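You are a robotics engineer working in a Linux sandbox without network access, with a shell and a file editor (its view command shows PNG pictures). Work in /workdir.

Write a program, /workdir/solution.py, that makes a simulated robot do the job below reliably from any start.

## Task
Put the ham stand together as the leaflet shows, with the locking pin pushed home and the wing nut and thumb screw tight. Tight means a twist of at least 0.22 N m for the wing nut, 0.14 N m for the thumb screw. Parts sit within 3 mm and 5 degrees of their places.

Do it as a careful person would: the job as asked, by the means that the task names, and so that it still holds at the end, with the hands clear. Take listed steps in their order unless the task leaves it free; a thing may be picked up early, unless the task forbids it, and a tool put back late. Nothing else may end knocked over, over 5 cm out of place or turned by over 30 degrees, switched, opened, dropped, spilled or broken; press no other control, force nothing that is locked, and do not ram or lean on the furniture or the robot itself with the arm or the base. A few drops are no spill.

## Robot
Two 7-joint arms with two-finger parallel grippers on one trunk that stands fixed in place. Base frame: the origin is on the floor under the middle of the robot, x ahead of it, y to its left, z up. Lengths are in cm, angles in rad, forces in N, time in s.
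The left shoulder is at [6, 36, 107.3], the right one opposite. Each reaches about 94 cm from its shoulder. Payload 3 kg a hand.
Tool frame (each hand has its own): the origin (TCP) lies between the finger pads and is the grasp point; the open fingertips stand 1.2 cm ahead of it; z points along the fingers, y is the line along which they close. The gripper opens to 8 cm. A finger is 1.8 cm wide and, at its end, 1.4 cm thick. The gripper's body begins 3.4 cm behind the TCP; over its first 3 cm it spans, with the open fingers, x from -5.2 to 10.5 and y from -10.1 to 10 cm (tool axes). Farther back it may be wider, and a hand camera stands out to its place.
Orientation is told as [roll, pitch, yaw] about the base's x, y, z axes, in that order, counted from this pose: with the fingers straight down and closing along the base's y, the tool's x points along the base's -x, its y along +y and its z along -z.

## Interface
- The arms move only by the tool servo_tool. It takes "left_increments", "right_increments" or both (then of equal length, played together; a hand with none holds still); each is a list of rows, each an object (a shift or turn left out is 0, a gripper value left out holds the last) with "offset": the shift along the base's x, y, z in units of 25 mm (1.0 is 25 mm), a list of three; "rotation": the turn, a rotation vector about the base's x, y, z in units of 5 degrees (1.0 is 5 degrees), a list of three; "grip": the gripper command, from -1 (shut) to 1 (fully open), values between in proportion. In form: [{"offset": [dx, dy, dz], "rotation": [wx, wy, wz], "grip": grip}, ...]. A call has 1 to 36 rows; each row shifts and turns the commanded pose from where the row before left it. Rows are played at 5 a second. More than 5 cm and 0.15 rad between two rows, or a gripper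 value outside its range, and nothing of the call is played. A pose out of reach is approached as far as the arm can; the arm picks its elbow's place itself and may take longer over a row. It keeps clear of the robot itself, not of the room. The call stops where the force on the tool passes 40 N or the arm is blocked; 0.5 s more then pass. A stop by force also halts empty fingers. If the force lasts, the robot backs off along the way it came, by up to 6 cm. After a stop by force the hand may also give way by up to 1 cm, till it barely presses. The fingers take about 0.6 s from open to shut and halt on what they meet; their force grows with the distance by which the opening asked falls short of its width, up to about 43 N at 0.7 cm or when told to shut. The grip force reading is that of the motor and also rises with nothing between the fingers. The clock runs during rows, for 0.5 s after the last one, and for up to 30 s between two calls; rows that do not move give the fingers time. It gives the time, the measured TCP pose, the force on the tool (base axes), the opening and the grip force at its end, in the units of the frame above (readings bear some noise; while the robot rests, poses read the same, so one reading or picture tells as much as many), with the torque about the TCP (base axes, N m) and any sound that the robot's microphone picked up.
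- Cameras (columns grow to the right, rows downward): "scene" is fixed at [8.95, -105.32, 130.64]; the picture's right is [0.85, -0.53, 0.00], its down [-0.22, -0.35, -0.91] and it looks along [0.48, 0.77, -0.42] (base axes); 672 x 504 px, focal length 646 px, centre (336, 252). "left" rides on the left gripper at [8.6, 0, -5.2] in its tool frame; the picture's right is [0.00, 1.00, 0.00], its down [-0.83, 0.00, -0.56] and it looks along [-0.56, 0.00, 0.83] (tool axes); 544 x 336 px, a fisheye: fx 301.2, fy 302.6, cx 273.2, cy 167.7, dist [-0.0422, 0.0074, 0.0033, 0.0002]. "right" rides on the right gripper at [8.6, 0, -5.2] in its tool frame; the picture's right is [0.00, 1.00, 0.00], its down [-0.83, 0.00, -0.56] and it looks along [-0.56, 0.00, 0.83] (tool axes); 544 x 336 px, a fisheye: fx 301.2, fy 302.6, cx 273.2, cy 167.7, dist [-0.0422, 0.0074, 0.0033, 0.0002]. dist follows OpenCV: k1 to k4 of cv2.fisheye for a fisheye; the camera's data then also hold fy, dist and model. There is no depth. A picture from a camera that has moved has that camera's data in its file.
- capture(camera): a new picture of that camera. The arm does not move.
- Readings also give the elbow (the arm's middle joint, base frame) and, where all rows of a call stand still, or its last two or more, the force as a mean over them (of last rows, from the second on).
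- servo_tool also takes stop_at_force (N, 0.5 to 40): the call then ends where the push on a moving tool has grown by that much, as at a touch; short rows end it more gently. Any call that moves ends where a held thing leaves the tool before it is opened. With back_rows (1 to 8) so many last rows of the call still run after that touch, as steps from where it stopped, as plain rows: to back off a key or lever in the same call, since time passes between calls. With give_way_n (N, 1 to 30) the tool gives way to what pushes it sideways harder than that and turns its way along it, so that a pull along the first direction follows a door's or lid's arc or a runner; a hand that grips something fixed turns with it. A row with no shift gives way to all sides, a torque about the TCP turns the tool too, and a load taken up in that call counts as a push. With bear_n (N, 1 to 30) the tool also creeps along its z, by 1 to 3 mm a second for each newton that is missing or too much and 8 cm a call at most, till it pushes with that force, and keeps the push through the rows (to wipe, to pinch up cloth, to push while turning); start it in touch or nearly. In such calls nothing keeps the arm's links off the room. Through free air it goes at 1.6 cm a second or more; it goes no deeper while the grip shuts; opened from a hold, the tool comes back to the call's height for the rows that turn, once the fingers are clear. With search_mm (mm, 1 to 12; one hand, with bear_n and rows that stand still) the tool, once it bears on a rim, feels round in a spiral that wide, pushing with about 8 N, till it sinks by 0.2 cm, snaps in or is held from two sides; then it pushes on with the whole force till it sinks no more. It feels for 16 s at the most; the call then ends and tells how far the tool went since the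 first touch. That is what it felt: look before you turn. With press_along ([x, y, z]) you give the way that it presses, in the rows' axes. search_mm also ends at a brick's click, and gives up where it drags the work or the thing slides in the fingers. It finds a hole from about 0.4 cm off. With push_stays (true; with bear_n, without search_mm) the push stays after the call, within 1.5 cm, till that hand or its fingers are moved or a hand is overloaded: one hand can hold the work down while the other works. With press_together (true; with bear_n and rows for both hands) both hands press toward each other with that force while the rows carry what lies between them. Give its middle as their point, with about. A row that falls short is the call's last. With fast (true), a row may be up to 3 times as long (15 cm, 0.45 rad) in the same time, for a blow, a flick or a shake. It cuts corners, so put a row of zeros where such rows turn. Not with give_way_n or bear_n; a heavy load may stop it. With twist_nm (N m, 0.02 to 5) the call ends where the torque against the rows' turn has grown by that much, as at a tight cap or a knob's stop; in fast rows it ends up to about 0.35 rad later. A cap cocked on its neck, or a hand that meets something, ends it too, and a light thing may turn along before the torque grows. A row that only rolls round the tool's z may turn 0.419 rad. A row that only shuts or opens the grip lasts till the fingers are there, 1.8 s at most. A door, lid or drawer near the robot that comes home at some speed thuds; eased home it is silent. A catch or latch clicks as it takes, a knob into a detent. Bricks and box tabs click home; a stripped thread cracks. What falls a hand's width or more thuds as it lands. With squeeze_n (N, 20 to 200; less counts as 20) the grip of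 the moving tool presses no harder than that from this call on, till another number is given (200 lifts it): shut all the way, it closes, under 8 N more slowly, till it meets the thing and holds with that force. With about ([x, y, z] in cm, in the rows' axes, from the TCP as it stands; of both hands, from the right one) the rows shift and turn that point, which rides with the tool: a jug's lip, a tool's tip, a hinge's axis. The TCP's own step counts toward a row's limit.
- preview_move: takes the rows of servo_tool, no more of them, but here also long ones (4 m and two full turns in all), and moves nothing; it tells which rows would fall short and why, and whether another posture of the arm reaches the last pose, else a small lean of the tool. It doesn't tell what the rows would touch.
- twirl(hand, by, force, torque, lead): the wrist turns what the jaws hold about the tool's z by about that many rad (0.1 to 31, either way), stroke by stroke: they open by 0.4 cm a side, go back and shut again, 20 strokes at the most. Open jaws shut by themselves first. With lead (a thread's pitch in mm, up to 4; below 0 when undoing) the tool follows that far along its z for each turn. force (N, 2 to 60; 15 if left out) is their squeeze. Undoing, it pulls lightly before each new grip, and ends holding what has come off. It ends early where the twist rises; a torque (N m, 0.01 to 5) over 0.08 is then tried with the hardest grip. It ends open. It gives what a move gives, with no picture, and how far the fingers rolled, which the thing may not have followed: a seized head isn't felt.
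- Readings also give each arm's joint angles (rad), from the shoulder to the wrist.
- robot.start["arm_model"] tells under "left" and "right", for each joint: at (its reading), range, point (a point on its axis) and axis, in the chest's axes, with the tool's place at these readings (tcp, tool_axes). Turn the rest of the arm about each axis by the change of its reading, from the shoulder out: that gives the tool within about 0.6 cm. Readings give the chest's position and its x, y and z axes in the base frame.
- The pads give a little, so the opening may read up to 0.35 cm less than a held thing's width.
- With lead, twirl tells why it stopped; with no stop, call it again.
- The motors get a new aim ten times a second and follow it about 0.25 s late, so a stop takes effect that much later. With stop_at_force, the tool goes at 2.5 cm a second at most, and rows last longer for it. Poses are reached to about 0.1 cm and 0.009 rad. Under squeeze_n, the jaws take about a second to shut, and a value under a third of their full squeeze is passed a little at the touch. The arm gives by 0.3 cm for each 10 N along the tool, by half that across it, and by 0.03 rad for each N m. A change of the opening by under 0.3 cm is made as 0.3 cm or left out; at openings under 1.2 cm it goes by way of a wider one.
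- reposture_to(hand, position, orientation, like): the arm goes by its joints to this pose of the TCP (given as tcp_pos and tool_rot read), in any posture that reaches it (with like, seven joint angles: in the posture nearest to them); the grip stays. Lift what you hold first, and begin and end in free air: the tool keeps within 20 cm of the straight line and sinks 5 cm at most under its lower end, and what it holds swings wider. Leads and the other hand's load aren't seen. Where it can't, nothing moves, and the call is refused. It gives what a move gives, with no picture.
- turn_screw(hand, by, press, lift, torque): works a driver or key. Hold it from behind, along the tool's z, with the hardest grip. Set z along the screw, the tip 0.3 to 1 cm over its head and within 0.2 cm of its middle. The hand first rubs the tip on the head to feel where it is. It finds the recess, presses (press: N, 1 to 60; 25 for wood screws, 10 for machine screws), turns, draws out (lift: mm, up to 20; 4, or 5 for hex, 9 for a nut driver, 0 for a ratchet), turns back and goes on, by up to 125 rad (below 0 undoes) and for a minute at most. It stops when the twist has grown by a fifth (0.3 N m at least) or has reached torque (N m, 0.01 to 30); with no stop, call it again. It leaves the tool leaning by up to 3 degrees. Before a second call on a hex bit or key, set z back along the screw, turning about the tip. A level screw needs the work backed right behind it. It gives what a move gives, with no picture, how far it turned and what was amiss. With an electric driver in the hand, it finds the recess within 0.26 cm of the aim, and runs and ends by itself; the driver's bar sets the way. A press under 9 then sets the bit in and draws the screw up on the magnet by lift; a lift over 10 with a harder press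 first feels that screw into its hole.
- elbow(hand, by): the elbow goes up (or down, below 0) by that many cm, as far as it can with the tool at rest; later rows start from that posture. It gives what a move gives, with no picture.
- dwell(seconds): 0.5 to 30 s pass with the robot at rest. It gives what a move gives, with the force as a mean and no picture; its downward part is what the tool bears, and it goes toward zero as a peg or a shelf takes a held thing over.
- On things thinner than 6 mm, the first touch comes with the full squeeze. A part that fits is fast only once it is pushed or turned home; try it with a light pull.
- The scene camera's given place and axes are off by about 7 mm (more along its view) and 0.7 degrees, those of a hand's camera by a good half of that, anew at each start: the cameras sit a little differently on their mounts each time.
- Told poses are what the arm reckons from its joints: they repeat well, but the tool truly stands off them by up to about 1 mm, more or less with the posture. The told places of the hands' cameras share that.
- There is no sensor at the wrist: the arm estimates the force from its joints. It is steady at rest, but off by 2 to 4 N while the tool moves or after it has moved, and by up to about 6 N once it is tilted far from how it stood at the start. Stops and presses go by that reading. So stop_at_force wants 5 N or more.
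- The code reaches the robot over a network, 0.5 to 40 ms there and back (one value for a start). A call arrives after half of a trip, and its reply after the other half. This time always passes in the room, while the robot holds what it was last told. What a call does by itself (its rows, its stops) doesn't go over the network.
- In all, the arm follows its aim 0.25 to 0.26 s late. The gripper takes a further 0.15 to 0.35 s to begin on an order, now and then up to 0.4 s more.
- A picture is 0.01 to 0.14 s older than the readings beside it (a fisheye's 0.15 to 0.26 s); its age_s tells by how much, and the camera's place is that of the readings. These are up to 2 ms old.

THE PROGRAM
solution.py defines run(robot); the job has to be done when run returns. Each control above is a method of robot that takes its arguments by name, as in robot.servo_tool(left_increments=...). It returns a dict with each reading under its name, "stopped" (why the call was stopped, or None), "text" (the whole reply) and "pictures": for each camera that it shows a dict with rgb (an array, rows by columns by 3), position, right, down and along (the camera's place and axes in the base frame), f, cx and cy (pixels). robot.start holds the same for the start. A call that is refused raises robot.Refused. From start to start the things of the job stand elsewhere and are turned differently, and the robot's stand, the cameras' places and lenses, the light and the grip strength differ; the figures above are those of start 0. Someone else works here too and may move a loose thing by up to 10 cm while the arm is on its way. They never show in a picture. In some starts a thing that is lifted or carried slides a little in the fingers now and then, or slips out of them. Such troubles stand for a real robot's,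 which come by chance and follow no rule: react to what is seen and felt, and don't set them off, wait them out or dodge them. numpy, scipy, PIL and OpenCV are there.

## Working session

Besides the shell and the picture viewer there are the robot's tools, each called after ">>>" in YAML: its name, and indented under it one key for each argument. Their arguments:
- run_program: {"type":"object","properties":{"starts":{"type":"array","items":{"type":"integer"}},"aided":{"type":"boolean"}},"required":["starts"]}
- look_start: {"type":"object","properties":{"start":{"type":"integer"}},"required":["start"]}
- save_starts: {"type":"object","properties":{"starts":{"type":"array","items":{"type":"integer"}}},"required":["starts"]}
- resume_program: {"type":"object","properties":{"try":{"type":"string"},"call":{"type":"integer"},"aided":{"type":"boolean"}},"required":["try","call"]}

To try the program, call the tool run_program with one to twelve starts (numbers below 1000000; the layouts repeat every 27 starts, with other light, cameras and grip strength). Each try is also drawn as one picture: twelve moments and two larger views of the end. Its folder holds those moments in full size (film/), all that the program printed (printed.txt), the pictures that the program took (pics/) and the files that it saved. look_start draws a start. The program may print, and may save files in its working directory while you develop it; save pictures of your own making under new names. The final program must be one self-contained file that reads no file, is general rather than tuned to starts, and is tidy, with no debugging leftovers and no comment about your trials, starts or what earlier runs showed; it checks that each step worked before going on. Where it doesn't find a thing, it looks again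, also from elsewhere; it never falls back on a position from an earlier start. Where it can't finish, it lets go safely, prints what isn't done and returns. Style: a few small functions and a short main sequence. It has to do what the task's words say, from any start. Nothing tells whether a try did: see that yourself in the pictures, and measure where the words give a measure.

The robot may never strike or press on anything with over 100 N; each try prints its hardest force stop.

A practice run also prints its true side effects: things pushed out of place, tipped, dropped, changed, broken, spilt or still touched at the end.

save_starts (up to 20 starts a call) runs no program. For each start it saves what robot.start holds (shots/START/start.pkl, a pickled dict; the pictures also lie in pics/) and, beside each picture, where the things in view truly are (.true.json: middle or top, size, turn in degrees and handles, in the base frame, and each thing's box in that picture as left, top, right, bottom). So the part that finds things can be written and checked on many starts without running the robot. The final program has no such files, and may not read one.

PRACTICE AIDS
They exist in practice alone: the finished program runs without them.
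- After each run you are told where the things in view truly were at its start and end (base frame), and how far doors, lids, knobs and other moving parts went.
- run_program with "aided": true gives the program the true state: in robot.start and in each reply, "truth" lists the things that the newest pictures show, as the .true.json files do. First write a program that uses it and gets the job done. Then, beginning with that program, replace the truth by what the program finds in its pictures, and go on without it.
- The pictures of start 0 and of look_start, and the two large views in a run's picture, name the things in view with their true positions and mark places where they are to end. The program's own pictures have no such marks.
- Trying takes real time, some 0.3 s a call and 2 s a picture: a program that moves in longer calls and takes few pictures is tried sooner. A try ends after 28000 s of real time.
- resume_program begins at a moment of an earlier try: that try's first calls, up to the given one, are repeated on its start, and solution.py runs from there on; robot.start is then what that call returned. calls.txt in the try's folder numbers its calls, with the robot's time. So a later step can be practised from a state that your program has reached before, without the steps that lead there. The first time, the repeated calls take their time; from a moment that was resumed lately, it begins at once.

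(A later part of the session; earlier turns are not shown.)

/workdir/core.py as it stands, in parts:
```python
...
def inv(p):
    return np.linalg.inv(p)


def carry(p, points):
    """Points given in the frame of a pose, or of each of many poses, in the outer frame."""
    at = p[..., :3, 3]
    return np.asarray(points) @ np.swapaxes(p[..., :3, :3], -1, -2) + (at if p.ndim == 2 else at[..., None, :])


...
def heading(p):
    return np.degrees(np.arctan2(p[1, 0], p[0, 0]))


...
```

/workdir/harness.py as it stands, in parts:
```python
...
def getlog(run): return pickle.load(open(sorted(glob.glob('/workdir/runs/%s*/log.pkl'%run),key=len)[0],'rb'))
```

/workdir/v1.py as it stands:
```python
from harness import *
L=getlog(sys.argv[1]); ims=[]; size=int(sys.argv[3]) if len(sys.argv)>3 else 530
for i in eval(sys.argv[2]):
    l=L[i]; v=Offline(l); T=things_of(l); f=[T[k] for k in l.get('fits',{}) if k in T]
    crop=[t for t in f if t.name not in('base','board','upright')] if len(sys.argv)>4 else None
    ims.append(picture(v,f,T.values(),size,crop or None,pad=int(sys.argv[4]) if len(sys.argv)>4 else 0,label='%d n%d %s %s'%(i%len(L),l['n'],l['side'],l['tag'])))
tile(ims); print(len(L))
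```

View /workdir/runs/043_start245/film.png

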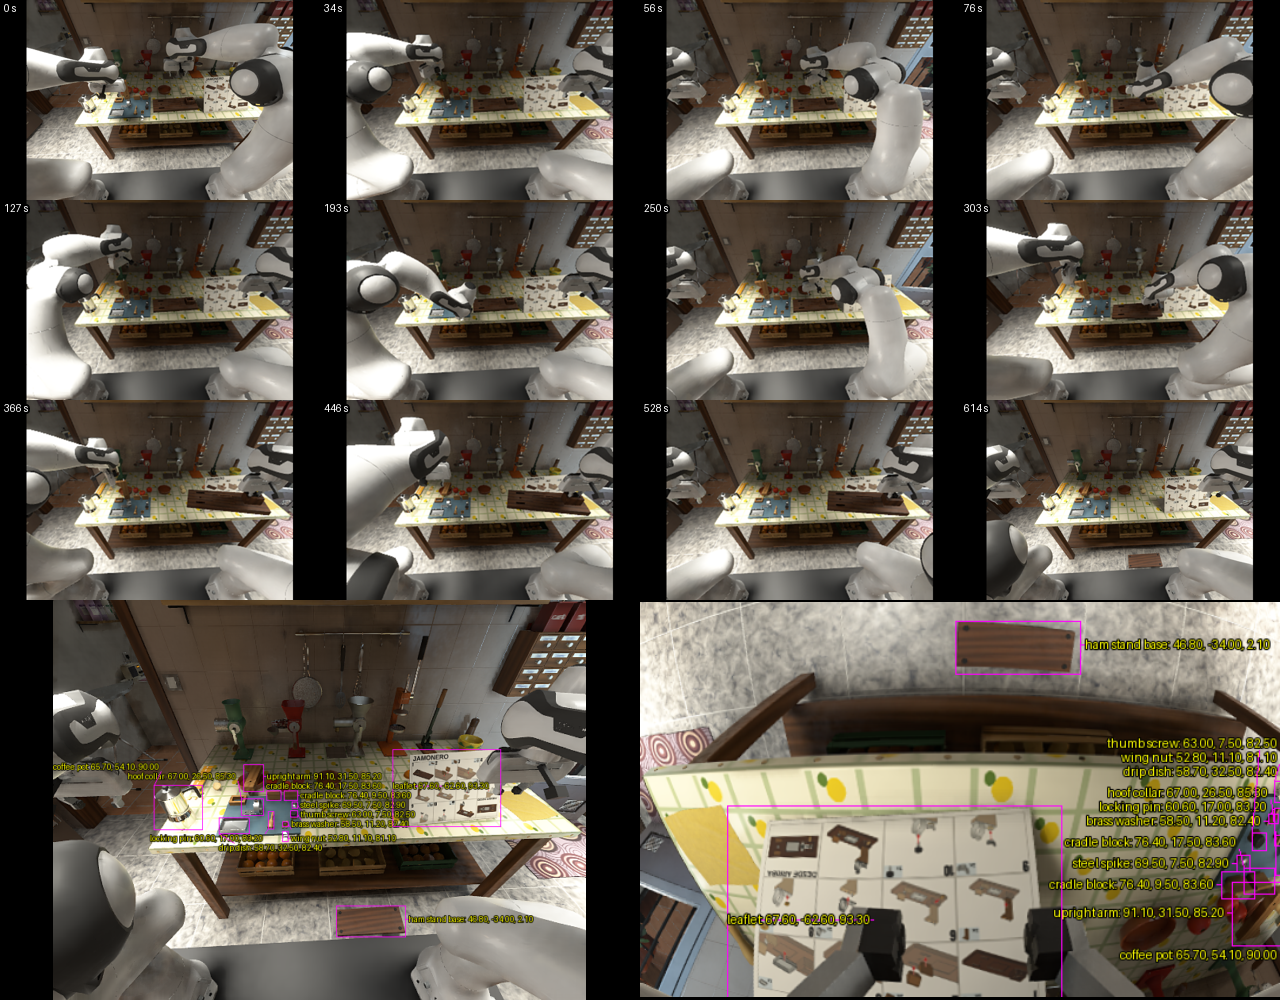

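```bash
cd /workdir; cat src/c_arm.py; cat dv.py
```

```text
# ---------------------------------------------------------------- the arms

MARGIN = 1.6
BACK = 4.


class Trouble(Exception):
    """A step did not work."""


class NoWay(Trouble):
    """An arm cannot get to a pose."""


class Thing:
    """A shape and where it is."""

    def __init__(self, name, shape, at):
        self.name, self.shape, self.pose = name, shape, at

    @property
    def middle(self):
        return carry(self.pose, self.shape.middle)

    def nudge(self, step):
        """Shifts it and turns it about its middle; an upright round part keeps its heading."""
        step = step * (1, 1, 1, 1, 1, self.shape.fold != ROUND or abs(self.pose[2, 2]) < .95)
        self.pose = nudge(self.pose @ shift(*self.shape.middle), step) @ shift(*-self.shape.middle)


def clearance(points, things, radii=0., far=3.):
    """For each set of points, or of balls, how far it stays from the things; no more than far is told."""
    flat, radii = points.reshape(-1, 3), np.broadcast_to(radii, points.shape[:-1]).ravel()
    least, low, high = np.full(len(flat), far), points.min(-2), points.max(-2)
    reach = far + radii.max()
    for thing in things:
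        corners = carry(thing.pose, thing.shape.corners)
        lo, hi = corners.min(0) - reach, corners.max(0) + reach
        near = np.flatnonzero(np.repeat(((high > lo) & (low < hi)).all(-1), points.shape[-2]))
        near = near[((flat[near] > lo) & (flat[near] < hi)).all(1)]
        if len(near):
            least[near] = np.minimum(least[near], thing.shape.depth(carry(inv(thing.pose), flat[near])) - radii[near])
    return least.reshape(points.shape[:-1]).min(-1)


def clearances(poses, points, things, far=3.):
    """The clearance of the same points at each of many poses."""
    return np.array([room for k in range(0, len(poses), 200) for room in clearance(carry(poses[k:k + 200], points), things, far=far)])


class Chain:
    """The kinematics of one arm, for many postures at once."""
    RADII = np.array([6.5, 5.5, 5.5, 6.5, 6.2, 6.5, 6.8, 6.8, 8.5])

    def __init__(self, start, side):
        model, chest = start['arm_model'][side], pose(start['chest position'], np.transpose(start['chest axes']))
        self.at, (self.low, self.high) = np.array(model['at']), np.transpose(model['range'])
        self.points, self.axes = carry(chest, model['point']), unit(np.array(model['axis']) @ chest[:3, :3].T)
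        self.tool, self.mirror = read_pose(start, side), np.sign(self.axes[0, 2])
        self.low, self.high = self.low + (.2, .1, 1.5, .55, .9, .9, .12), self.high - (.2, .1, 1.5, .15, .9, .15, .12)

    def forward(self, q):
        """The tool's poses, and a point and the axis of each joint."""
        frame, points, axes = np.tile(np.eye(4), (len(q), 1, 1)), [], []
        for point, axis, angle in zip(self.points, self.axes, (q - self.at).T[..., None, None]):
            points.append(carry(frame, point[None])[:, 0])
            axes.append(frame[:, :3, :3] @ axis)
            spin = np.zeros((4, 4))
            spin[:3] = np.c_[np.cross(np.eye(3), axis), np.cross(point, axis)]
            frame = frame @ (np.eye(4) + np.sin(angle) * spin + (1 - np.cos(angle)) * (spin @ spin))
        return frame @ self.tool, np.stack(points, 1), np.stack(axes, 1)

    def seed(self, tools):
        """Elbow-up postures that point the arm at the tools and roll the hand like them."""
        way = tools[:, :3, 3] - 20 * tools[:, :3, 2] - self.points[0]
        q = np.tile([0, .4, 0, 1.7, 0, 1.5, 0], (len(tools), 1))
        q[:, 0] = np.arctan2(way[:, 1], way[:, 0]) * self.mirror
        now, _, axes = self.forward(q)
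        spin = tools[:, :3, :3] @ np.swapaxes(now[:, :3, :3], 1, 2)
        sine = (axes[:, 6] * np.cross(np.swapaxes(now[:, :3, :3], 1, 2), np.swapaxes(tools[:, :3, :3], 1, 2)).sum(1)).sum(1)
        cosine = np.trace(spin, axis1=1, axis2=2) - (now[:, :3, 2] * tools[:, :3, 2]).sum(1)
        middle = (self.low[6] + self.high[6]) / 2
        q[:, 6] = (np.arctan2(sine, cosine) - middle + np.pi) % (2 * np.pi) + middle - np.pi
        return q

    def solve(self, tools, q=None, pull=.1, rounds=16):
        """Postures that come nearest to the tool poses, and the strain in each: infinite where it falls short."""
        q = self.seed(tools) if q is None else np.array(np.broadcast_to(q, (len(tools), 7)))
        for left in range(rounds, -1, -1):
            now, points, axes = self.forward(q)
            miss = np.c_[(tools - now)[:, :3, 3] / 30, np.cross(now[:, :3, :3], tools[:, :3, :3], axis=1).sum(2) / 2]
            if left:
                rates = np.concatenate([np.cross(axes, now[:, None, :3, 3] - points) / 30, axes], 2)
                ease = -pull * (left > 4) * q * (0, 0, 1, 0, .5, 0, 0)
                wanted = miss - (ease[:, None] @ rates)[:, 0]
                rates = rates * np.where((q <= self.low) | (q >= self.high), .1 if left % 4 else 1, 1)[..., None]
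                step = ease + (rates @ np.linalg.solve(np.swapaxes(rates, 1, 2) @ rates + .003 * np.eye(6), wanted[..., None]))[..., 0]
                q = (q + step / np.maximum(1, abs(step).max(1, keepdims=True) / .4)).clip(self.low, self.high)
        room = np.minimum(q - self.low, self.high - q)
        strain = ((1 - room / .4).clip(0) ** 2).sum(1) + .3 * (q[:, 2] ** 2 + q[:, 4] ** 2)
        facing = (now[:, :3, :3] * tools[:, :3, :3]).sum((1, 2)) > 2
        return q, np.where((np.linalg.norm(miss, axis=1) < .003) & facing, strain, np.inf)

    def balls(self, q):
        """Where the balls lie that enclose the wrist and the forearm."""
        tool, points, axes = self.forward(q)
        forearm = [points[:, 5] + self.mirror * (inward * axes[:, 5] - back * axes[:, 4])
                   for back, inward in ((0, 0), (0, 7.5), (9, 6.5), (19, 2), (28, 0))]
        return np.stack([tool[:, :3, 3] - back * tool[:, :3, 2] for back in (14, 19, 25)] + forearm + [points[:, 3]], 1)


def read_pose(reply, side):
    return pose(reply[side + '_tcp_pos'], Rotation.from_euler('xyz', reply[side + '_tool_rot']).as_matrix()) @ turn(Y, 180)


def row_for(a, b):
    step = gap(a, b)
    return dict(offset=list(step[:3] / 2.5), rotation=list(np.degrees(step[3:]) / 5))


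def jaws(width):
    return dict(grip=float(np.clip(width / 4 - 1, -1, 1)))


class Arm:
    """One arm: its latest readings, what it holds, and its moves."""

    def __init__(self, robot, side):
        self.robot, self.side, self.chain = robot, side, Chain(robot.start, side)
        self.aim = self.held = self.hold = self.leg = None
        self.shunned = []
        self.note(robot.start)
        lens = robot.start['pictures'][side]
        self.mount = inv(self.tool) @ pose(lens['position'], Rotation.from_matrix(np.c_[lens['right'], lens['down'], lens['along']]).as_matrix())

    def note(self, reply):
        side = self.side
        self.tool, self.width = read_pose(reply, side), reply[side + '_grip_width']
        self.joints = np.array(reply[side + '_joint angles'])
        self.swung = abs(self.joints[2])
        if self.swung > np.pi / 2:      # the same posture, told with the upper arm not rolled over
            self.joints[:3] = self.joints[:3] * (1, -1, 1) - np.pi * np.sign(self.joints[:3]) * (1, 0, 1)
        if self.held:
            self.held.pose = self.tool @ self.hold
            if self.width < self.leg.grasp.width - .55:
                name, self.held = self.held.name, None
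                raise Trouble('the %s has slipped out' % name)
        return reply

    def play(self, rows, **options):
        return self.note(self.robot.servo_tool(**{self.side + '_increments': rows}, **options))

    def follow(self, poses, **options):
        """Takes the tool through poses that lie a row apart.  Tells why it was stopped, if it was."""
        for first in range(0, len(poses), 36):
            piece = list(poses[first:first + 36])
            rows = [row_for(a, b) for a, b in zip([self.tool if first == 0 else poses[first - 1]] + piece, piece)]
            stopped = self.play(rows, **options)['stopped']
            if stopped:
                return stopped

    def move(self, to, step=2., **options):
        """A straight move."""
        return self.follow(between([self.tool, to], step), **options)

    def settle(self, to):
        """Goes to a pose near by as exactly as the joints' steps allow."""
        for _ in range(5):
            self.move(to, step=.4)
            if apart(self.tool, to)[0] < .045:
                break

    def bear(self, way, newtons, rows=8, **options):
        """Creeps on till the hand pushes with a force."""
        return self.play([{}] * rows, bear_n=newtons, press_along=list(way), **options)

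    def twist(self, count):
        """The torque about the upright, as a mean of some readings at rest."""
        return np.mean([self.robot.dwell(seconds=.5)[self.side + '_wrist_torque'][2] for _ in range(count)])

    def roll(self, degrees, before=(), after=(), **options):
        """Turns the tool clockwise about the upright."""
        count = int(abs(degrees) / 8) + 1
        return self.play([*before, *[row_for(np.eye(4), turn(Z, -degrees / count))] * count, *after], **options)['stopped']

    def wrist_room(self):
        """How many degrees the tool can still roll about its own z: back and on."""
        return sorted(np.degrees(self.chain.mirror * (limit[6] - self.joints[6])) for limit in (self.chain.low, self.chain.high))

    def grip(self, width, **options):
        """Sets the jaws; should the fingertips jam on something, a little higher up."""
        for _ in range(3):
            if not self.play([jaws(width), {}], **options)['stopped']:
                return
            self.move(shift(z=.2) @ self.tool)

    def body(self, tool=None):
        """This arm as a thing in the other one's way: as it stands, or as it would at a tool pose, with some margin."""
        tool, q, margin = (self.tool, self.joints[None], 0) if tool is None else (tool, self.chain.solve(tool[None])[0], 1)
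        balls = carry(inv(tool), self.chain.balls(q)[0])
        cube = lathe((.5, -1), (1.05, -.45), (1.05, .45), (.5, 1), n=8)
        bodies = HAND + [carry(finger, body) for finger in fingers(self.width) for body in FINGER]
        return Thing(self.side + ' arm', Solid(bodies + [at + r * cube for at, r in zip(balls, self.chain.RADII + margin)]), tool)

    def room(self, q, things, tools=None, width=None):
        """The clearance of the arm, and of what it holds, in each of these postures."""
        points = hand_points(self.width if width is None else width)
        if self.held:
            points = np.vstack([points, carry(self.hold, self.held.shape.skin)])
        tools = self.chain.forward(q)[0] if tools is None else tools
        return np.minimum(clearances(tools, points, things), clearance(self.chain.balls(q), things, self.chain.RADII))

    def route(self, to, end, things):
        """The shortest clear chain of straight joint moves to a posture, by way of postures round both ends and high between them."""
        scattered = np.random.default_rng(0).normal((-.5, 0, 1), 1, (60, 3)) * np.linspace(1.5, 9, 60)[:, None]
        offsets = np.vstack([np.outer((3, 6, 10, 15, 22, 30), Z), scattered])
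        middle = (self.joints + end) / 2
        high = shift(-8, 0, 20) @ self.chain.forward(middle[None])[0][0]
        nodes = np.vstack([self.chain.solve(np.array([shift(*offset) @ at for offset in offsets[::k]]), q)[0]
                           for at, q, k in ((self.tool, self.joints, 1), (to, end, 1), (high, middle, 3))])
        nodes = np.vstack([self.joints, end, nodes[self.room(nodes, things) > MARGIN]])
        rooms = self.room(nodes, things)
        rooms[:2] -= .1 + abs(rooms[:2]) / 2
        lengths = np.linalg.norm((nodes[:, None] - nodes) * (1, 1, .7, .7, .4, .4, .2), axis=2) + .1
        if self.held:       # should it slip, it must not fall far nor off the table
            x, _, z = self.chain.forward(nodes)[0][:, :3, 3].T
            risk = (z - z[:2].min()).clip(0) / 8 + (x[:2].min() + 2 - x).clip(0) / 2
            lengths *= 1 + risk[:, None] + risk

        @functools.cache
        def clear(a, b):
            way = abs(nodes[b] - nodes[a]).max()
            share = np.linspace(0, 1, int(way / .03) + 3)
            needed = np.minimum(np.minimum(rooms[a] + 3 * way * share, rooms[b] + 3 * way * (1 - share)), MARGIN - .1)
            q = nodes[a] + share[:, None] * (nodes[b] - nodes[a])
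            return all((self.room(q[k::3], things) >= needed[k::3]).all() for k in (1, 0, 2))

        for _ in range(600):
            before, path = dijkstra(lengths, indices=0, return_predecessors=True)[1], [1]
            if before[1] < 0:
                break
            while path[0]:
                path.insert(0, before[path[0]])
            edges = sorted(zip(path, path[1:]), key=lambda edge: rooms[list(edge)].min())
            blocked = next((edge for edge in edges if not clear(*edge)), None)
            if not blocked:
                return nodes[path]
            lengths[blocked] = 0
            lengths[:, [node for node in blocked if node > 1]] *= 1.1
        raise NoWay('the %s arm finds no free way' % self.side)

    def travel(self, to, things):
        """Goes to a pose round whatever is in the way."""
        for _ in range(3):
            (end,), (strain,) = self.chain.solve(to[None], self.chain.solve((to @ shift(z=BACK))[None])[0], pull=0)
            if np.isinf(strain):
                raise NoWay('the %s arm cannot reach' % self.side)
            corners, poses = self.route(to, end, things), [self.tool]
            for a, b in zip(corners, corners[1:]):
                tools = self.chain.forward(np.linspace(a, b, 30))[0]
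                errors = np.linspace(gap(tools[0], poses[-1]), gap(tools[-1], to) * (b == end).all(), 30)
                poses += between([nudge(*pair) for pair in zip(tools, errors)], 3.)
            stopped = self.follow(poses[1:])
            if stopped:
                raise Trouble(stopped)
            distance, angle = apart(self.tool, to)
            if distance < .4 and angle < 2:
                return
        raise NoWay('the %s arm falls short' % self.side)


def between(poses, step):
    """Poses along a path, at most step cm and 7 degrees apart and closer at its ends; the first is left out."""
    steps = np.array([gap(a, b) for a, b in zip(poses, poses[1:])])
    along = np.r_[0, np.cumsum(np.maximum(np.linalg.norm(steps[:, :3], axis=1) / step, np.linalg.norm(steps[:, 3:], axis=1) / .12) + 1e-6)]
    for count in itertools.count(max(1, int(along[-1]))):
        pace = np.minimum(np.minimum(np.arange(count) + 1, count - np.arange(count)) * .6 / step, 1)
        if pace.sum() >= along[-1]:
            break
    places = np.interp(np.cumsum(pace) / pace.sum() * along[-1], along, np.arange(len(poses)))
    return [nudge(poses[k], steps[k] * (place - k)) for place in places for k in [min(int(place), len(steps) - 1)]]
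"dev only: runs core.run with a trace file, snapshots and a picture log"
from harness import *
import harness,builtins
TR=open('trace.txt','w',buffering=1); T0=time.time()
def tr(*a):
    r=CUR.get('robot'); builtins.print('%4d %4.0f %4.0f'%(r.n,r.last.get('clock',0),time.time()-T0) if r else '',*a,file=TR)
harness.print=tr
def both(*a): tr(*a); builtins.print(CUR['robot'].n,*a)
core.print=both
def wrap(o,name,pre=None,post=None):
    f=getattr(o,name)
    def g(*a,**k):
        x=pre(*a,**k) if pre else None
        r=f(*a,**k)
        if post: post(r,x,*a,**k)
        return r
    setattr(o,name,g)
def terr(t):
    c=[np.array(x['centre']) for x in CUR['robot'].last.get('truth') or [] if NAMES.get(x['name']) and NAMES[x['name']] in t.name]
    return str(min((t.middle-x for x in c),key=np.linalg.norm).round(1)) if c else ''
def fmt(g): return '%s %s'%(g[:3].round(2),np.degrees(g[3:]).round(1))
def postm(r,x,bench,loose,views,*a):
    if sys._getframe(2).f_code.co_name not in('guesses','confirm') and not(sys._getframe(2).f_code.co_name in('inspect','slide_base') and (any(t.shape is NUT for t in loose) or len(loose)==1) and r[0]<.42):
        for t,sc,b in zip(loose,r,x): tr('    fit@%s v%d %s %.2f d%s e%s'%(sys._getframe(2).f_code.co_name,len(LOG)-1,t.name,sc,fmt(gap(b@shift(*t.shape.middle),t.pose@shift(*t.shape.middle))),terr(t)))
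wrap(Bench,'measure',lambda b,loose,*a,**k:[t.pose for t in loose],postm)
wrap(Bench,'__init__',lambda b,r:CUR.update(bench=b))
def prepick(bench,leg,part): tr('  pick',part.name,leg.arm.side,'cost %.1f w%.2f'%(leg.cost,leg.grasp.width),'at',leg.grasp.tool[:3,3].round(2),'z',leg.grasp.tool[:3,2].round(2),'to',leg.target.pose[:3,3].round())
wrap(core,'pick',prepick,lambda r,x,b,leg,p:tr('   held',leg.arm.width,'tilt %.0f'%np.degrees(np.arccos(-leg.arm.tool[2,2].clip(-1,1)))))
wrap(core,'lower',None,lambda r,x,arm,goal,over:tr('   lowered',fmt(gap(goal,arm.held.pose))))
def postbear(r,x,arm,*a,**k): tr('   bear',arm.side,a[1],k.get('search_mm',''),fmt(gap(x,arm.tool)),[r[s+'_contact_force'] for s in('left','right') if s+'_contact_force' in r and (s==arm.side or CUR.get('tag')=='pin')],np.round(offset(CUR['bench'],arm.held),2) if arm.held else '')
wrap(Arm,'bear',lambda arm,*a,**k:arm.tool,postbear)
wrap(Arm,'twist',None,lambda r,x,arm,n:n>1 and tr('   twist',n,round(r,2),arm.width,tyaw(CUR['tag'][:4])))
def tyaw(w): return [(t['yaw'],t['centre'][2]) for t in CUR['robot'].last.get('truth') or [] if w in t['name']]
wrap(Arm,'roll',lambda arm,*a,**k:arm.tool,lambda r,x,arm,deg,*a,**k:deg>0 and tr('   stroke %.0f of %d w%.2f'%(apart(x,arm.tool)[1],deg,arm.width),CUR['robot'].last[arm.side+'_contact_force'],CUR['robot'].last[arm.side+'_wrist_torque'][2],tyaw('wing')))
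wrap(core,'wring',lambda arm,t:tr('   wring',arm.side,'tilt %.0f heading %.0f'%(np.degrees(np.arccos(-arm.tool[2,2].clip(-1,1))),heading(arm.tool)+90),tyaw(CUR['tag'][:4])),lambda r,x,arm,t:tr('   wrung',r,tyaw(CUR['tag'][:4])))
wrap(Arm,'grip',None,lambda r,x,arm,w,**k:w==0 and tr('   shut',arm.side,arm.width,CUR['robot'].last[arm.side+'_finger_force'],CUR['robot'].last[arm.side+'_contact_force']))
wrap(core,'inspect',None,lambda r,x,b,arm,p,*a,**k:tr('   inspected',np.round(offset(b,p),2)))
wrap(core,'take_stock',lambda *a:tr('stock',a[1:]),lambda r,x,b,*a:snap(CUR['robot'],b,'stock'))
wrap(core,'scrutinize',None,lambda r,x,b,p,*a:tr('   close',p.name,round(r[0],2),r[1][:3,3].round(1)))
wrap(core,'calibrate',None,lambda r,x,b,v:tr('   cal',r.round(2),' '.join(t.name[:3]+terr(t) for t in b.things.values())))
wrap(core,'let_go',lambda b:(tr('   at',' '.join('%s:%d'%(f.name,f.lineno) for f in traceback.extract_tb(sys.exc_info()[2]) if f.name!='g')),[tr('   arm',a.side,a.tool[:3,3].round(1),a.tool[:3,2].round(2),CUR['robot'].last[a.side+'_joint angles']) for a in b.arms],snap(CUR['robot'],b,'trouble')))
def preinstall(b,name): CUR.update(tag=name); tr('INSTALL',name)
def postinstall(r,x,b,name): snap(CUR['robot'],b,name)
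wrap(core,'install',preinstall,postinstall)
wrap(Arm,'travel',lambda arm,to,th:CUR.get('tag')=='pin' and tr('   travel',arm.side,to[:3,3].round(1),to[:3,2].round(2),to[:3,0].round(2)))
def restore(robot,run,n):
    "the stock of an earlier try of the same start"
    b=unsnap(robot,run,n); robot.n=0; CUR['bench']=b; b.known=dict(b.things)
    for a in b.arms: a.note(robot.start)
    return b
def go(f):
    def run(robot):
        CUR['robot']=robot=Robot(robot); CUR['tag']='none'
        try: f(robot)
        except Exception: both(traceback.format_exc()[-900:])
        finally: pickle.dump(LOG,open('log.pkl','wb')); both('clock %.0f real %.0f'%(robot.last.get('clock',0),time.time()-T0))
    return run
```

```bash
cd /workdir; cat src/b_parts.py; python v1.py 043_start245 "[24,25,26,27,28]" 420
```

```text
# ---------------------------------------------------------------- the hand

HAND = [np.vstack([box(-1.9, 1.9, -10.2, 10.2, -3.5, -3.4), box(-3.1, 3.1, -10.2, 10.2, -10, -7.5)]),
        box(-5.4, -3, -1.5, 1.5, -8.6, -4.8), box(7.3, 11, -1.5, 1.5, -8.4, -4.7),
        prism(1, -1.2, 1.2, (3, -10.3), (3, -8.3), (8, -6.3), (8, -8.3))]
FINGER = [box(-.9, .9, 0, 1.4, -.45, 1.25), prism(0, -1, 1, (.3, -.45), (1.4, -.45), (2.6, -2.2), (2.6, -3.4), (.8, -3.4))]
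HAND_SOLID, FINGER_SOLID = Solid(HAND), Solid(FINGER)
HAND_SKIN = np.vstack([skin(body, 1.2) for body in HAND])
FINGER_SKIN = np.vstack([skin(body, .5) for body in FINGER])


def fingers(width):
    return [turn(Z, side) @ shift(y=width / 2) for side in (0, 180)]


def hand_points(width):
    return np.vstack([HAND_SKIN] + [carry(finger, FINGER_SKIN) for finger in fingers(width)])


# ---------------------------------------------------------------- the parts

ROUND = 12
SLACK = .8


class Kind(Shape):
    """A part that goes home along its own -z by a stroke and looks alike after one of so many folds about z.

    A pinch is where the jaws can take it: a point, the line of closing, the width there and a cost;
    a low one may also be taken so far aside, with the pads' corners.  The fingers sink a little deeper into a shallow grasp.
    A rest is a turn after which it lies still on a level top; a small part may also lean in any way.
    The first so many rests are steady enough to put it down in.  A plain part shows nothing but its rim.
    """

    def __init__(self, bodies, hollows=(), fold=1, stroke=0., pinches=(), rests=((X, 0),), steady=1, step=.2, plain=False):
        super().__init__(bodies, hollows, step)
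        self.fold, self.stroke, self.steady = fold, stroke, steady
        self.sharp &= not plain
        self.skin = np.vstack([skin(body, .8) for body in bodies])
        self.grasps = [grasp for pinch in pinches for grasp in self.grasps_at(*pinch)]
        self.rests = self.leans = [self.lowered(*rest) for rest in rests]
        if self.radius < 4.8 and len(rests) > 1:
            self.leans = [self.lowered(X, tilt, spin) for tilt in range(0, 181, 20)
                          for spin in range(0, 360 // fold if tilt % 180 else 1, 30)]

    def grasps_at(self, at, across, width, cost, aside=0.):
        """Tool poses all round a pinch at which the hand stays clear of the rest of the part."""
        points, across = hand_points(width + SLACK), unit(np.array(across))
        places = [(aside, .95), (-aside, .95)] if aside else [(0, .4), (0, .7), (0, .95)][:3 - (0 < abs(across[1]) < .3)]
        for side, angle, (x, lead) in itertools.product((1, -1), range(0, 360, 15), places):
            ahead = turn(across, angle)[:3, :3] @ unit(np.cross(across, np.cross(across, Y if across[2] > .8 else Z)))
            tool = pose(at, np.c_[np.cross(side * across, ahead), side * across, ahead]) @ shift(x, 0, -lead)
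            held = carry(inv(tool), self.skin)
            if (self.fold % 2 or across[2] or side > 0) and min(self.depth(carry(tool, points)).min(), HAND_SOLID.depth(held).min()) > .1:
                back = max(3.5, 2.5 - held[abs(held[:, 0]) < 2.2, 2].min())
                yield Grasp(tool, width, back, cost + 2 * lead ** 2, .2 * (lead > .9 and self.radius < 3))

    def lowered(self, axis, tilt, spin=0):
        """The part spun about its z and then tilted, on a level top, with its middle over the origin."""
        at = turn(axis, tilt) @ turn(Z, spin)
        return shift(*-carry(at, self.middle)[:2], -carry(at, self.corners)[:, 2].min()) @ at

    def headings(self, rests, degrees):
        """The rests, turned in steps to every heading that looks different."""
        poses = []
        for rest in rests:
            arc = 360 / self.fold if abs(rest[2, 2]) > .99 else 360
            count = 1 if arc == 360 / ROUND else int(np.ceil(arc / degrees))
            poses += [turn(Z, yaw) @ rest for yaw in np.arange(count) * arc / count]
        return poses


Grasp = collections.namedtuple('Grasp', 'tool width back cost sink skew blind', defaults=(0, 0, 0))
RING = shift(3.05, 0, 3.72) @ turn(Y, 90)
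WING = np.array([(.7, .25), (1.6, .47), (1.96, 1.38), (1.84, 2.28), (1.33, 2.28), (.7, 1.24)])


def tray(x, y, r, z):
    """A flat rectangle with rounded corners."""
    return np.vstack([lathe((r, z), at=shift(a * (x - r), b * (y - r)), n=16) for a in (1, -1) for b in (1, -1)])


BLOCK = Kind([prism(0, -3, 3, (-1.18, 0), (1.41, 0), (1.41, 1.2), (-.38, 4.53), (-1.18, 4.53)), box(-2.48, 2.48, -.69, .69, -1.55, 0)],
             stroke=1.65, pinches=[((0, -.6, 3.7), X, 6, .3), ((0, -.4, 3), X, 6, 0), ((0, -.1, 1.8), X, 6, 0), ((0, .115, .5), Y, 2.6, 1.5)],
             rests=[(X, 0), (X, 90), (X, -118.2), (Y, 90), (Y, -90)], steady=5)
SPIKE = Kind([lathe((.54, 0), (.54, 1.6)), lathe((1.19, 1.6), (1.19, 2.8), (.5, 3.1)), lathe((.5, 3.1), (.15, 4.6))],
             fold=ROUND, stroke=1.6, pinches=[((0, 0, 2.55), Y, 2.36, 0)], rests=[(X, 0), (X, 68)], step=.15)
DISH = Kind([np.vstack([tray(5.48, 3.48, .75, 2), tray(5.35, 3.35, .65, 0)])], [np.vstack([tray(5.38, 3.38, .7, 2), tray(5.08, 3.05, .45, .12)])],
            fold=2, stroke=.5, pinches=[((0, 0, 1.3), Y, 7, 0), ((3, 0, 1.3), Y, 7, .5), ((-3, 0, 1.3), Y, 7, .5)], step=.3)
UPRIGHT = Kind([box(-2.5, 2.5, -1.5, 1.5, 0, 20), prism(1, -1.5, 1.5, (2.5, 14.07), (7.2, 18.67), (7.2, 20), (2.5, 20)),
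                lathe((.31, 20), (.31, 22.13), at=shift(-.6)), lathe((.2, 20), (.2, 20.95), at=shift(2))],
               [lathe((.52, -1.5), (.52, 1.5), at=shift(z=4.2) @ turn(X, 90))], stroke=6, step=.3,
               pinches=[((x, 0, z), Y, 3, 0) for x, z in ((1, 18.8), (-1, 18.8), (4, 18.8), (-1, 15), (-1, 11))]
               + [((0, 0, z), X, 5, 0) for z in (12.5, 9.5)] + [((0, 0, z), X, 5, 1) for z in (6, 2.5)],
               rests=[(X, 0), (X, 90), (X, -90), (Y, -90)], steady=3)
UPRIGHT.grasps += [Grasp(grasp.tool @ turn(X, skew), 3.1, grasp.back, grasp.cost + 5, 0, skew)
                   for grasp in UPRIGHT.grasps if grasp.tool[2, 2] < -.99 for skew in (-7, 7)]
PIN = Kind([lathe((.3, 0), (.435, .43), (.435, 5.47)), lathe((.8, 5.47), (.99, 6.3), (.99, 9.27), (.69, 9.7))],
           fold=ROUND, stroke=5.5, pinches=[((0, 0, 6.8), Y, 1.96, 0), ((0, 0, 8.7), Y, 1.96, 1)], rests=[(X, 90)], plain=True)
COLLAR = Kind([box(-4.75, 4.75, -1.5, 1.5, 0, .4), lathe((3.31, -1.1), (3.31, 1.1), at=RING, n=48), lathe((.96, 6.8), (.96, 7.9), at=shift(3.05))],
              [lathe((.455, 0), (.455, .4), at=shift(-2.95)), lathe((.35, 0), (.35, .4), at=shift(-.35)),
               lathe((3, -1.1), (3, 1.1), at=RING, n=48), lathe((.43, 6.3), (.43, 7.9), at=shift(3.05))],
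              stroke=2.13, pinches=[((3.05, 0, 6.7), X, 2.2, 0), ((3.05, 3.1, 3.72), X, 2.2, .5), ((3.05, -3.1, 3.72), X, 2.2, .5)],
              rests=[(X, 0), (X, 56.4), (X, -56.4), (Y, -132), (Y, 95)])
WASHER = Kind([lathe((1.225, 0), (1.225, .4))], [lathe((.45, 0), (.45, .4))],
              fold=ROUND, stroke=1.73, pinches=[((0, 0, .1), Y, 2.45, 0), ((0, 0, .4), Y, 2.45, 4)], step=.15)
NUT = Kind([lathe((.91, 0), (.755, 1.22))] + [prism(1, -.17, .17, *WING * (side, 1)) for side in (1, -1)], [lathe((.43, 0), (.43, 1.22))],
           fold=2, stroke=1.33, rests=[(X, 118.9), (X, 0), (X, 97, 13), (X, 97, -13)], steady=4, step=.12,
           pinches=[((0, 0, 1.6), X, 3.94, 0), ((0, 0, 1.35), X, 3.94, .1), ((0, 0, 1.38), X, 3.94, .5, .5),
                    ((0, 0, 1.4), (1, .2, 0), 3.92, 2), ((0, 0, 1.4), (1, -.2, 0), 3.92, 2),
                    ((0, -.47, .84), (0, .483, .875), 1.9, 2), ((0, 0, .8), Z, 1.62, 2), ((.35, 0, 1), Z, 1.85, 4)])
SCREW = Kind([lathe((.37, 0), (.37, 2.42)), lathe((.79, 2.42), (.79, 2.98)), lathe((1.49, 2.98), (1.49, 4.18))],
             fold=ROUND, stroke=2.4, pinches=[((0, 0, 3.55), Y, 2.9, 0), ((0, 0, 1.3), Y, .72, 5)], rests=[(X, 68.6), (X, 180), (X, 96)], steady=2, step=.15, plain=True)
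# Blind grasps cost more: the hand's camera sees the washer edge on, or the screw's knob hides the shank and the hole that is to take it.
WASHER.grasps = [grasp._replace(blind=3 * (abs(grasp.tool[2, :3] @ (.86, 0, -.52)) < .2)) for grasp in WASHER.grasps]
SCREW.grasps = [grasp._replace(blind=16 * (grasp.tool[2, :3] @ (.52, 0, .86) > -.5)) for grasp in SCREW.grasps]

BASE = Shape([box(-20, 20, -7.49, 7.49, 0, 2.8), box(-17.2, -9.8, -3.125, 3.125, 2.8, 7)],
             [box(-16.17, -10.83, -1.56, 1.56, 1, 7), box(-5.63, 5.63, -3.64, 3.64, 2.32, 2.8),
              lathe((.54, -3.125), (.54, 3.125), at=shift(-13.5, 0, 5.2) @ turn(X, 90)), lathe((.65, .8), (.65, 2.8), at=shift(12.5))]
             + [box(9.94, 15.06, y - .76, y + .76, 1.1, 2.8) for y in (-4.7, 4.7)], step=.5)
BOARD = Shape([box(-17.5, 17.5, -12.5, 12.5, 0, 1.4), box(-16.1, -8.7, 5.85, 11.15, 1.4, 3.4),
               box(13.35, 15.65, 1.85, 4.15, 1.4, 2.2), box(13.35, 15.65, -4.65, -2.35, 1.4, 2.6),
               box(9.7, 10.45, -9.85, -6.15, 1.4, 2.2), box(11.15, 11.9, -9.85, -6.15, 1.4, 2.2),
               box(3.55, 6.45, -9.95, -9.15, 1.4, 3.2), box(4.35, 5.65, -3.25, -2.35, 1.4, 3.2)],
              [box(-14.98, -9.82, 6.92, 10.08, 1.4, 3.4)]
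              + [box(x - 2.53, x + 2.53, 9.15, 10.65, .5, 1.4) for x in (4.5, 12.5)], step=.5)

# Where the board's holders keep their parts.
HOLDERS = {
    'first block': shift(12.5, 9.8, 2.1), 'second block': shift(4.5, 9.8, 2.1), 'spike': shift(14.5, 3, .6),
    'upright': shift(-12.4, 8.5, 1.35), 'pin': shift(5, -1.05, 3.2) @ turn(X, 90), 'washer': shift(10.8, -8, 2.2),
    'thumb screw': shift(14.5, -3.5, .4),
}

# Name: kind, the part that takes it, and its place in that part's frame; in the leaflet's order.
LEAFLET = {
    'first block': (BLOCK, 'base', shift(12.5, -4.7, 2.83)),
    'second block': (BLOCK, 'base', shift(12.5, 4.7, 2.83) @ turn(Z, 180)),
    'spike': (SPIKE, 'base', shift(12.5, 0, 1.2)),
    'dish': (DISH, 'base', shift(0, 0, 2.32)),
    'upright': (UPRIGHT, 'base', shift(-13.5, 0, 1)),
    'pin': (PIN, 'base', shift(-13.5, 2.33, 5.2) @ turn(X, 90)),
    'collar': (COLLAR, 'upright', shift(2.35, 0, 20)),
    'washer': (WASHER, 'upright', shift(-.6, 0, 20.4)),
    'wing nut': (NUT, 'upright', shift(-.6, 0, 20.8)),
    'thumb screw': (SCREW, 'collar', shift(3.05, 0, 5.5)),
}
59
```

View /tmp/a.png

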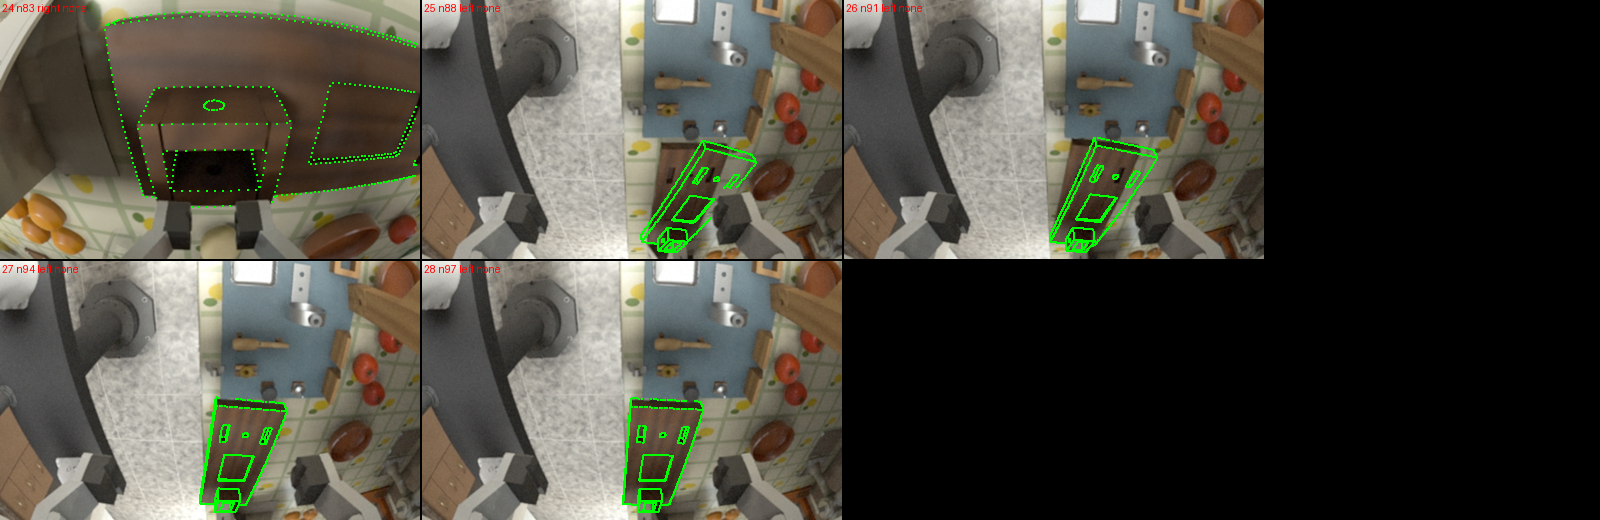

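```bash
cd /workdir; cat > q.py <<'E'
from harness import *
L=getlog('043_start245')
print(L[27].keys())
for i in range(23,31):
    l=L[i]; print(i,l['n'],l['side'],l['tag'],np.round(l['tool'][:3,3],2) if 'tool' in l else '')
E
python q.py; cat harness.py | head -90
```

```text
dict_keys(['n', 'side', 'lens', 'tool', 'width', 'mount', 'held', 'tag', 'things', 'truth', 'fits'])
23 77 right none [ 66.73 -17.37  93.27]
24 83 right none [ 67.67 -31.26  90.73]
25 88 left none [ 51.78  23.61 113.96]
26 91 left none [ 51.78  23.61 113.96]
27 94 left none [ 51.77  23.61 113.96]
28 97 left none [ 51.77  23.61 113.96]
29 108 left none [ 44.02  26.73 119.96]
30 110 right none [ 43.99 -21.27 119.97]
"dev only: logging, snapshots and truth seeds"
import sys,os,pickle,io,time,traceback,glob
sys.path.insert(0,'/workdir')
import core
from core import *
from lay import NAMES,SH,truepose,layout
np.set_printoptions(precision=3,suppress=True,linewidth=200)
SHAPES={k:v for k,v in vars(core).items() if isinstance(v,Solid)}
class Robot:
    def __init__(s,r): s.r=r; s.start=r.start; s.Refused=r.Refused; s.n=0; s.truth={}; s.texts=[]; s.up(r.start)
    def up(s,r):
        for t in r.get('truth',[]) or []: s.truth[t['name'],round(t['centre'][1]/4) if 'block' in t['name'] else 0]=t
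        s.last={**s.__dict__.get("last",{}),**r}
    def __getattr__(s,k):
        f=getattr(s.r,k)
        def g(**kw):
            r=f(**kw); s.n+=1; s.up(r)
            ex=[l for l in r['text'].split('\n') if l.strip() and 'joints allow' not in l and not l.startswith(('left_','right_','chest','clock','head','stops so far'))]
            ex=[l.replace("the commanded pose now lies on the row's line, as far along as the tool got","").replace("the force on the tool changed by as much as was asked","force") for l in ex]
            if ex and k not in('capture','preview_move'): print('   [%d %s] %s'%(s.n,k,' | '.join(ex)[:400]))
            return r
        return g
def dumps(o):
    f=io.BytesIO(); p=pickle.Pickler(f); ids={id(v):k for k,v in SHAPES.items()}
    p.persistent_id=lambda x:'robot' if isinstance(x,Robot) else ids.get(id(x)); p.dump(o); return f.getvalue()
def loads(b,robot=None):
    u=pickle.Unpickler(io.BytesIO(b)); u.persistent_load=lambda k:robot if k=='robot' else SHAPES[k]; return u.load()
LOG=[]; CUR={}
_init=View.__init__
def init(s,arm):
    _init(s,arm); b=CUR.get('bench')
    LOG.append(dict(n=arm.robot.n,side=arm.side,lens=s.lens,tool=s.tool,width=arm.width,mount=arm.mount,held=arm.held and arm.held.name,tag=CUR.get('tag'),things={k:t.pose for k,t in b.things.items()} if b else {},truth=list(arm.robot.truth.values())))
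    s.log=LOG[-1]
View.__init__=init
_fit=core.fit
def fit2(loose,views,others,*a,**kw):
    r=_fit(loose,views,others,*a,**kw)
    for v in views:
        if hasattr(v,'log'): v.log.setdefault('fits',{}).update({t.name:(t.pose,float(x)) for t,x in zip(loose,r)}); v.log['mount']=v.arm.mount
    return r
core.fit=fit2
def snap(robot,o,tag=''):
    open('snap%d.pkl'%robot.n,'wb').write(dumps(o)); print('== snap',robot.n,tag)
def unsnap(robot,run,n):
    robot.n=n; return loads(open(sorted(glob.glob('/workdir/runs/%s*/snap%d.pkl'%(run,n)),key=len)[0],'rb').read(),robot)
def main(go):
    def run(robot):
        t=time.time()
        try: go(Robot(robot))
        except Exception: print(traceback.format_exc()[-900:])
        finally: pickle.dump(LOG,open('log.pkl','wb')); print('real %.0fs'%(time.time()-t))
    return run
def seed(bench,s):
    bench.things=layout(s%27)
    for t in bench.things.values():
        if getattr(t.shape,'fold',1)==ROUND and abs(t.pose[2,2])<.95:
            z=t.pose[:3,2]; y=unit(np.cross(Z,z)); t.pose[:3,:3]=np.c_[np.cross(y,z),y,z]
def whichstart(): return int(os.getcwd().split('start')[-1].split('_')[0])
class Offline(View):
    def __init__(s,l,arm=None):
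        s.lens,s.tool,s.error,s.log=l['lens'],l['tool'],np.zeros(6),l
        s.arm=arm or type('A',(),dict(mount=l['mount'],side=l['side']))()
        s.blinds=[Thing('finger',FINGER_SOLID,s.tool@f) for f in fingers(l['width'])]
        s.image=cv2.GaussianBlur(255*(s.lens['rgb'].astype(np.float32)/255)**1.5,(0,0),.7); s.size=np.array(s.image.shape[1::-1]); s.discount([])
def things_of(l,fitted=True):
    T={k:Thing(k,SH[k],p) for k,p in l['things'].items()}
    if fitted:
        for k,(p,_) in l.get('fits',{}).items():
            if k in SH: T[k]=Thing(k,SH[k],p)
    return T
def picture(v,things,others=(),size=520,crop=None,gamma=.7,pad=15,label='',dots=True):
    from PIL import Image,ImageDraw
    uv=[v.outline(t,others)[1] for t in things]; lo,hi=np.zeros(2,int),v.size
    if crop is not None:
        c=np.vstack([v.pixels(carry(t.pose,t.shape.corners)) if isinstance(t,Thing) else v.pixels(np.array(t)) for t in crop]); lo=np.clip(c.min(0)-pad,0,v.size-20).astype(int); hi=np.clip(c.max(0)+pad,lo+20,v.size).astype(int)
    k=size/max(hi-lo); a=(255*(v.lens['rgb'][lo[1]:hi[1],lo[0]:hi[0]]/255.)**gamma).astype(np.uint8)
    im=Image.fromarray(a).resize((int((hi[0]-lo[0])*k),int((hi[1]-lo[1])*k)),Image.BICUBIC); d=ImageDraw.Draw(im)
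    if dots:
      for u,col in zip(uv,itertools.cycle([(0,255,0),(255,0,255),(0,255,255),(255,255,0)])):
        for x,y in (u-lo+.5)*k: d.rectangle([x-.5,y-.5,x+.5,y+.5],fill=col)
    d.text((2,2),label,fill=(255,0,0)); return im
def tile(ims,f='/tmp/a.png',width=1600):
    from PIL import Image
    x=y=h=0; pos=[]
    for im in ims:
        if x+im.width>width: x=0;y+=h+2;h=0
        pos.append((x,y)); x+=im.width+2; h=max(h,im.height)
    W=Image.new('RGB',(width,y+h))
    for im,p in zip(ims,pos): W.paste(im,p)
    W.save(f)
```

```bash
cd /workdir; cat > q.py <<'E'
from harness import *
for run in ['043_start245','043_start265','043_start274','043_start295']:
  L=getlog(run); print(run)
  for i,l in enumerate(L[:40]):
    if 'base' in l.get('fits',{}) and i>20:
        b=l['fits']['base'][0]; brd=l['things']['board']
        t=[t for t in l['truth'] if 'base' in t['name']][0]
        feet=carry(b,np.array([(x,y,0) for x in (-17.5,17.5) for y in (-5.5,5.5)]))
        print(i,l['n'],l['side'],'fit',b[:3,3].round(1),round(heading(b),1),'true',t['centre'],t.get('yaw'),{k:v for k,v in t.items() if k not in('centre','name','yaw','box','size','handles')},'feet y in board',carry(inv(brd),feet)[:,1].round(1), 'board',brd[:2,3].round(1),round(heading(brd),1))
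E
python q.py 2>&1 | cut -c1-220
```

```text
043_start245
21 70 left fit [ 67.2 -17.7  80. ] 92.3 true [67.2, -17.7, 83.5] 92.0 {'tilt': 0, 'foot_top_z': [80.0, 87.0]} feet y in board [ 6.8 -4.2  5.5 -5.5] board [66.4 22. ] -89.9
22 74 right fit [ 67.2 -17.7  80. ] 92.3 true [67.2, -17.7, 83.5] 92.0 {'tilt': 0, 'foot_top_z': [80.0, 87.0]} feet y in board [ 6.8 -4.2  5.5 -5.5] board [66.4 22. ] -89.9
23 77 right fit [ 67.2 -17.7  80. ] 92.3 true [67.2, -17.7, 83.5] 92.0 {'tilt': 0, 'foot_top_z': [80.0, 87.0]} feet y in board [ 6.8 -4.2  5.5 -5.5] board [66.4 22. ] -89.9
24 83 right fit [ 67.2 -17.6  80. ] 92.3 true [67.2, -17.7, 83.5] 92.0 {'tilt': 0, 'foot_top_z': [80.0, 87.0]} feet y in board [ 6.9 -4.1  5.5 -5.4] board [66.4 22. ] -90.0
25 88 left fit [ 67.9 -18.6  80. ] 72.0 true [64.7, -17.6, 83.5] 88.0 {'tilt': 0, 'foot_top_z': [80.0, 87.0]} feet y in board [ 1.3 -9.2 12.1  1.7] board [66.4 22. ] -90.0
26 91 left fit [ 62.6 -17.6  80. ] 75.7 true [60.5, -17.0, 83.5] 83.0 {'tilt': 0, 'foot_top_z': [80.0, 87.0]} feet y in board [ -2.9 -13.5   5.8  -4.8] board [66.4 22. ] -90.0
27 94 left fit [ 58.1 -16.7  80. ] 83.3 true [58.1, -16.7, 83.5] 83.0 {'tilt': 0, 'foot_top_z': [80.0, 87.0]} feet y in board [ -4.9 -15.9  -0.8 -11.8] board [66.4 22. ] -90.0
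28 97 left fit [ 57.6 -16.7  80.1] 85.9 true [57.7, -16.7, 83.5] 86.0 {'tilt': 0, 'foot_top_z': [80.0, 87.0]} feet y in board [ -4.6 -15.6  -2.1 -13.1] board [66.4 22. ] -90.0
Traceback (most recent call last):
  File "/workdir/q.py", line 6, in <module>
    b=l['fits']['base'][0]; brd=l['things']['board']
                                ~~~~~~~~~~~^^^^^^^^^
KeyError: 'board'
```

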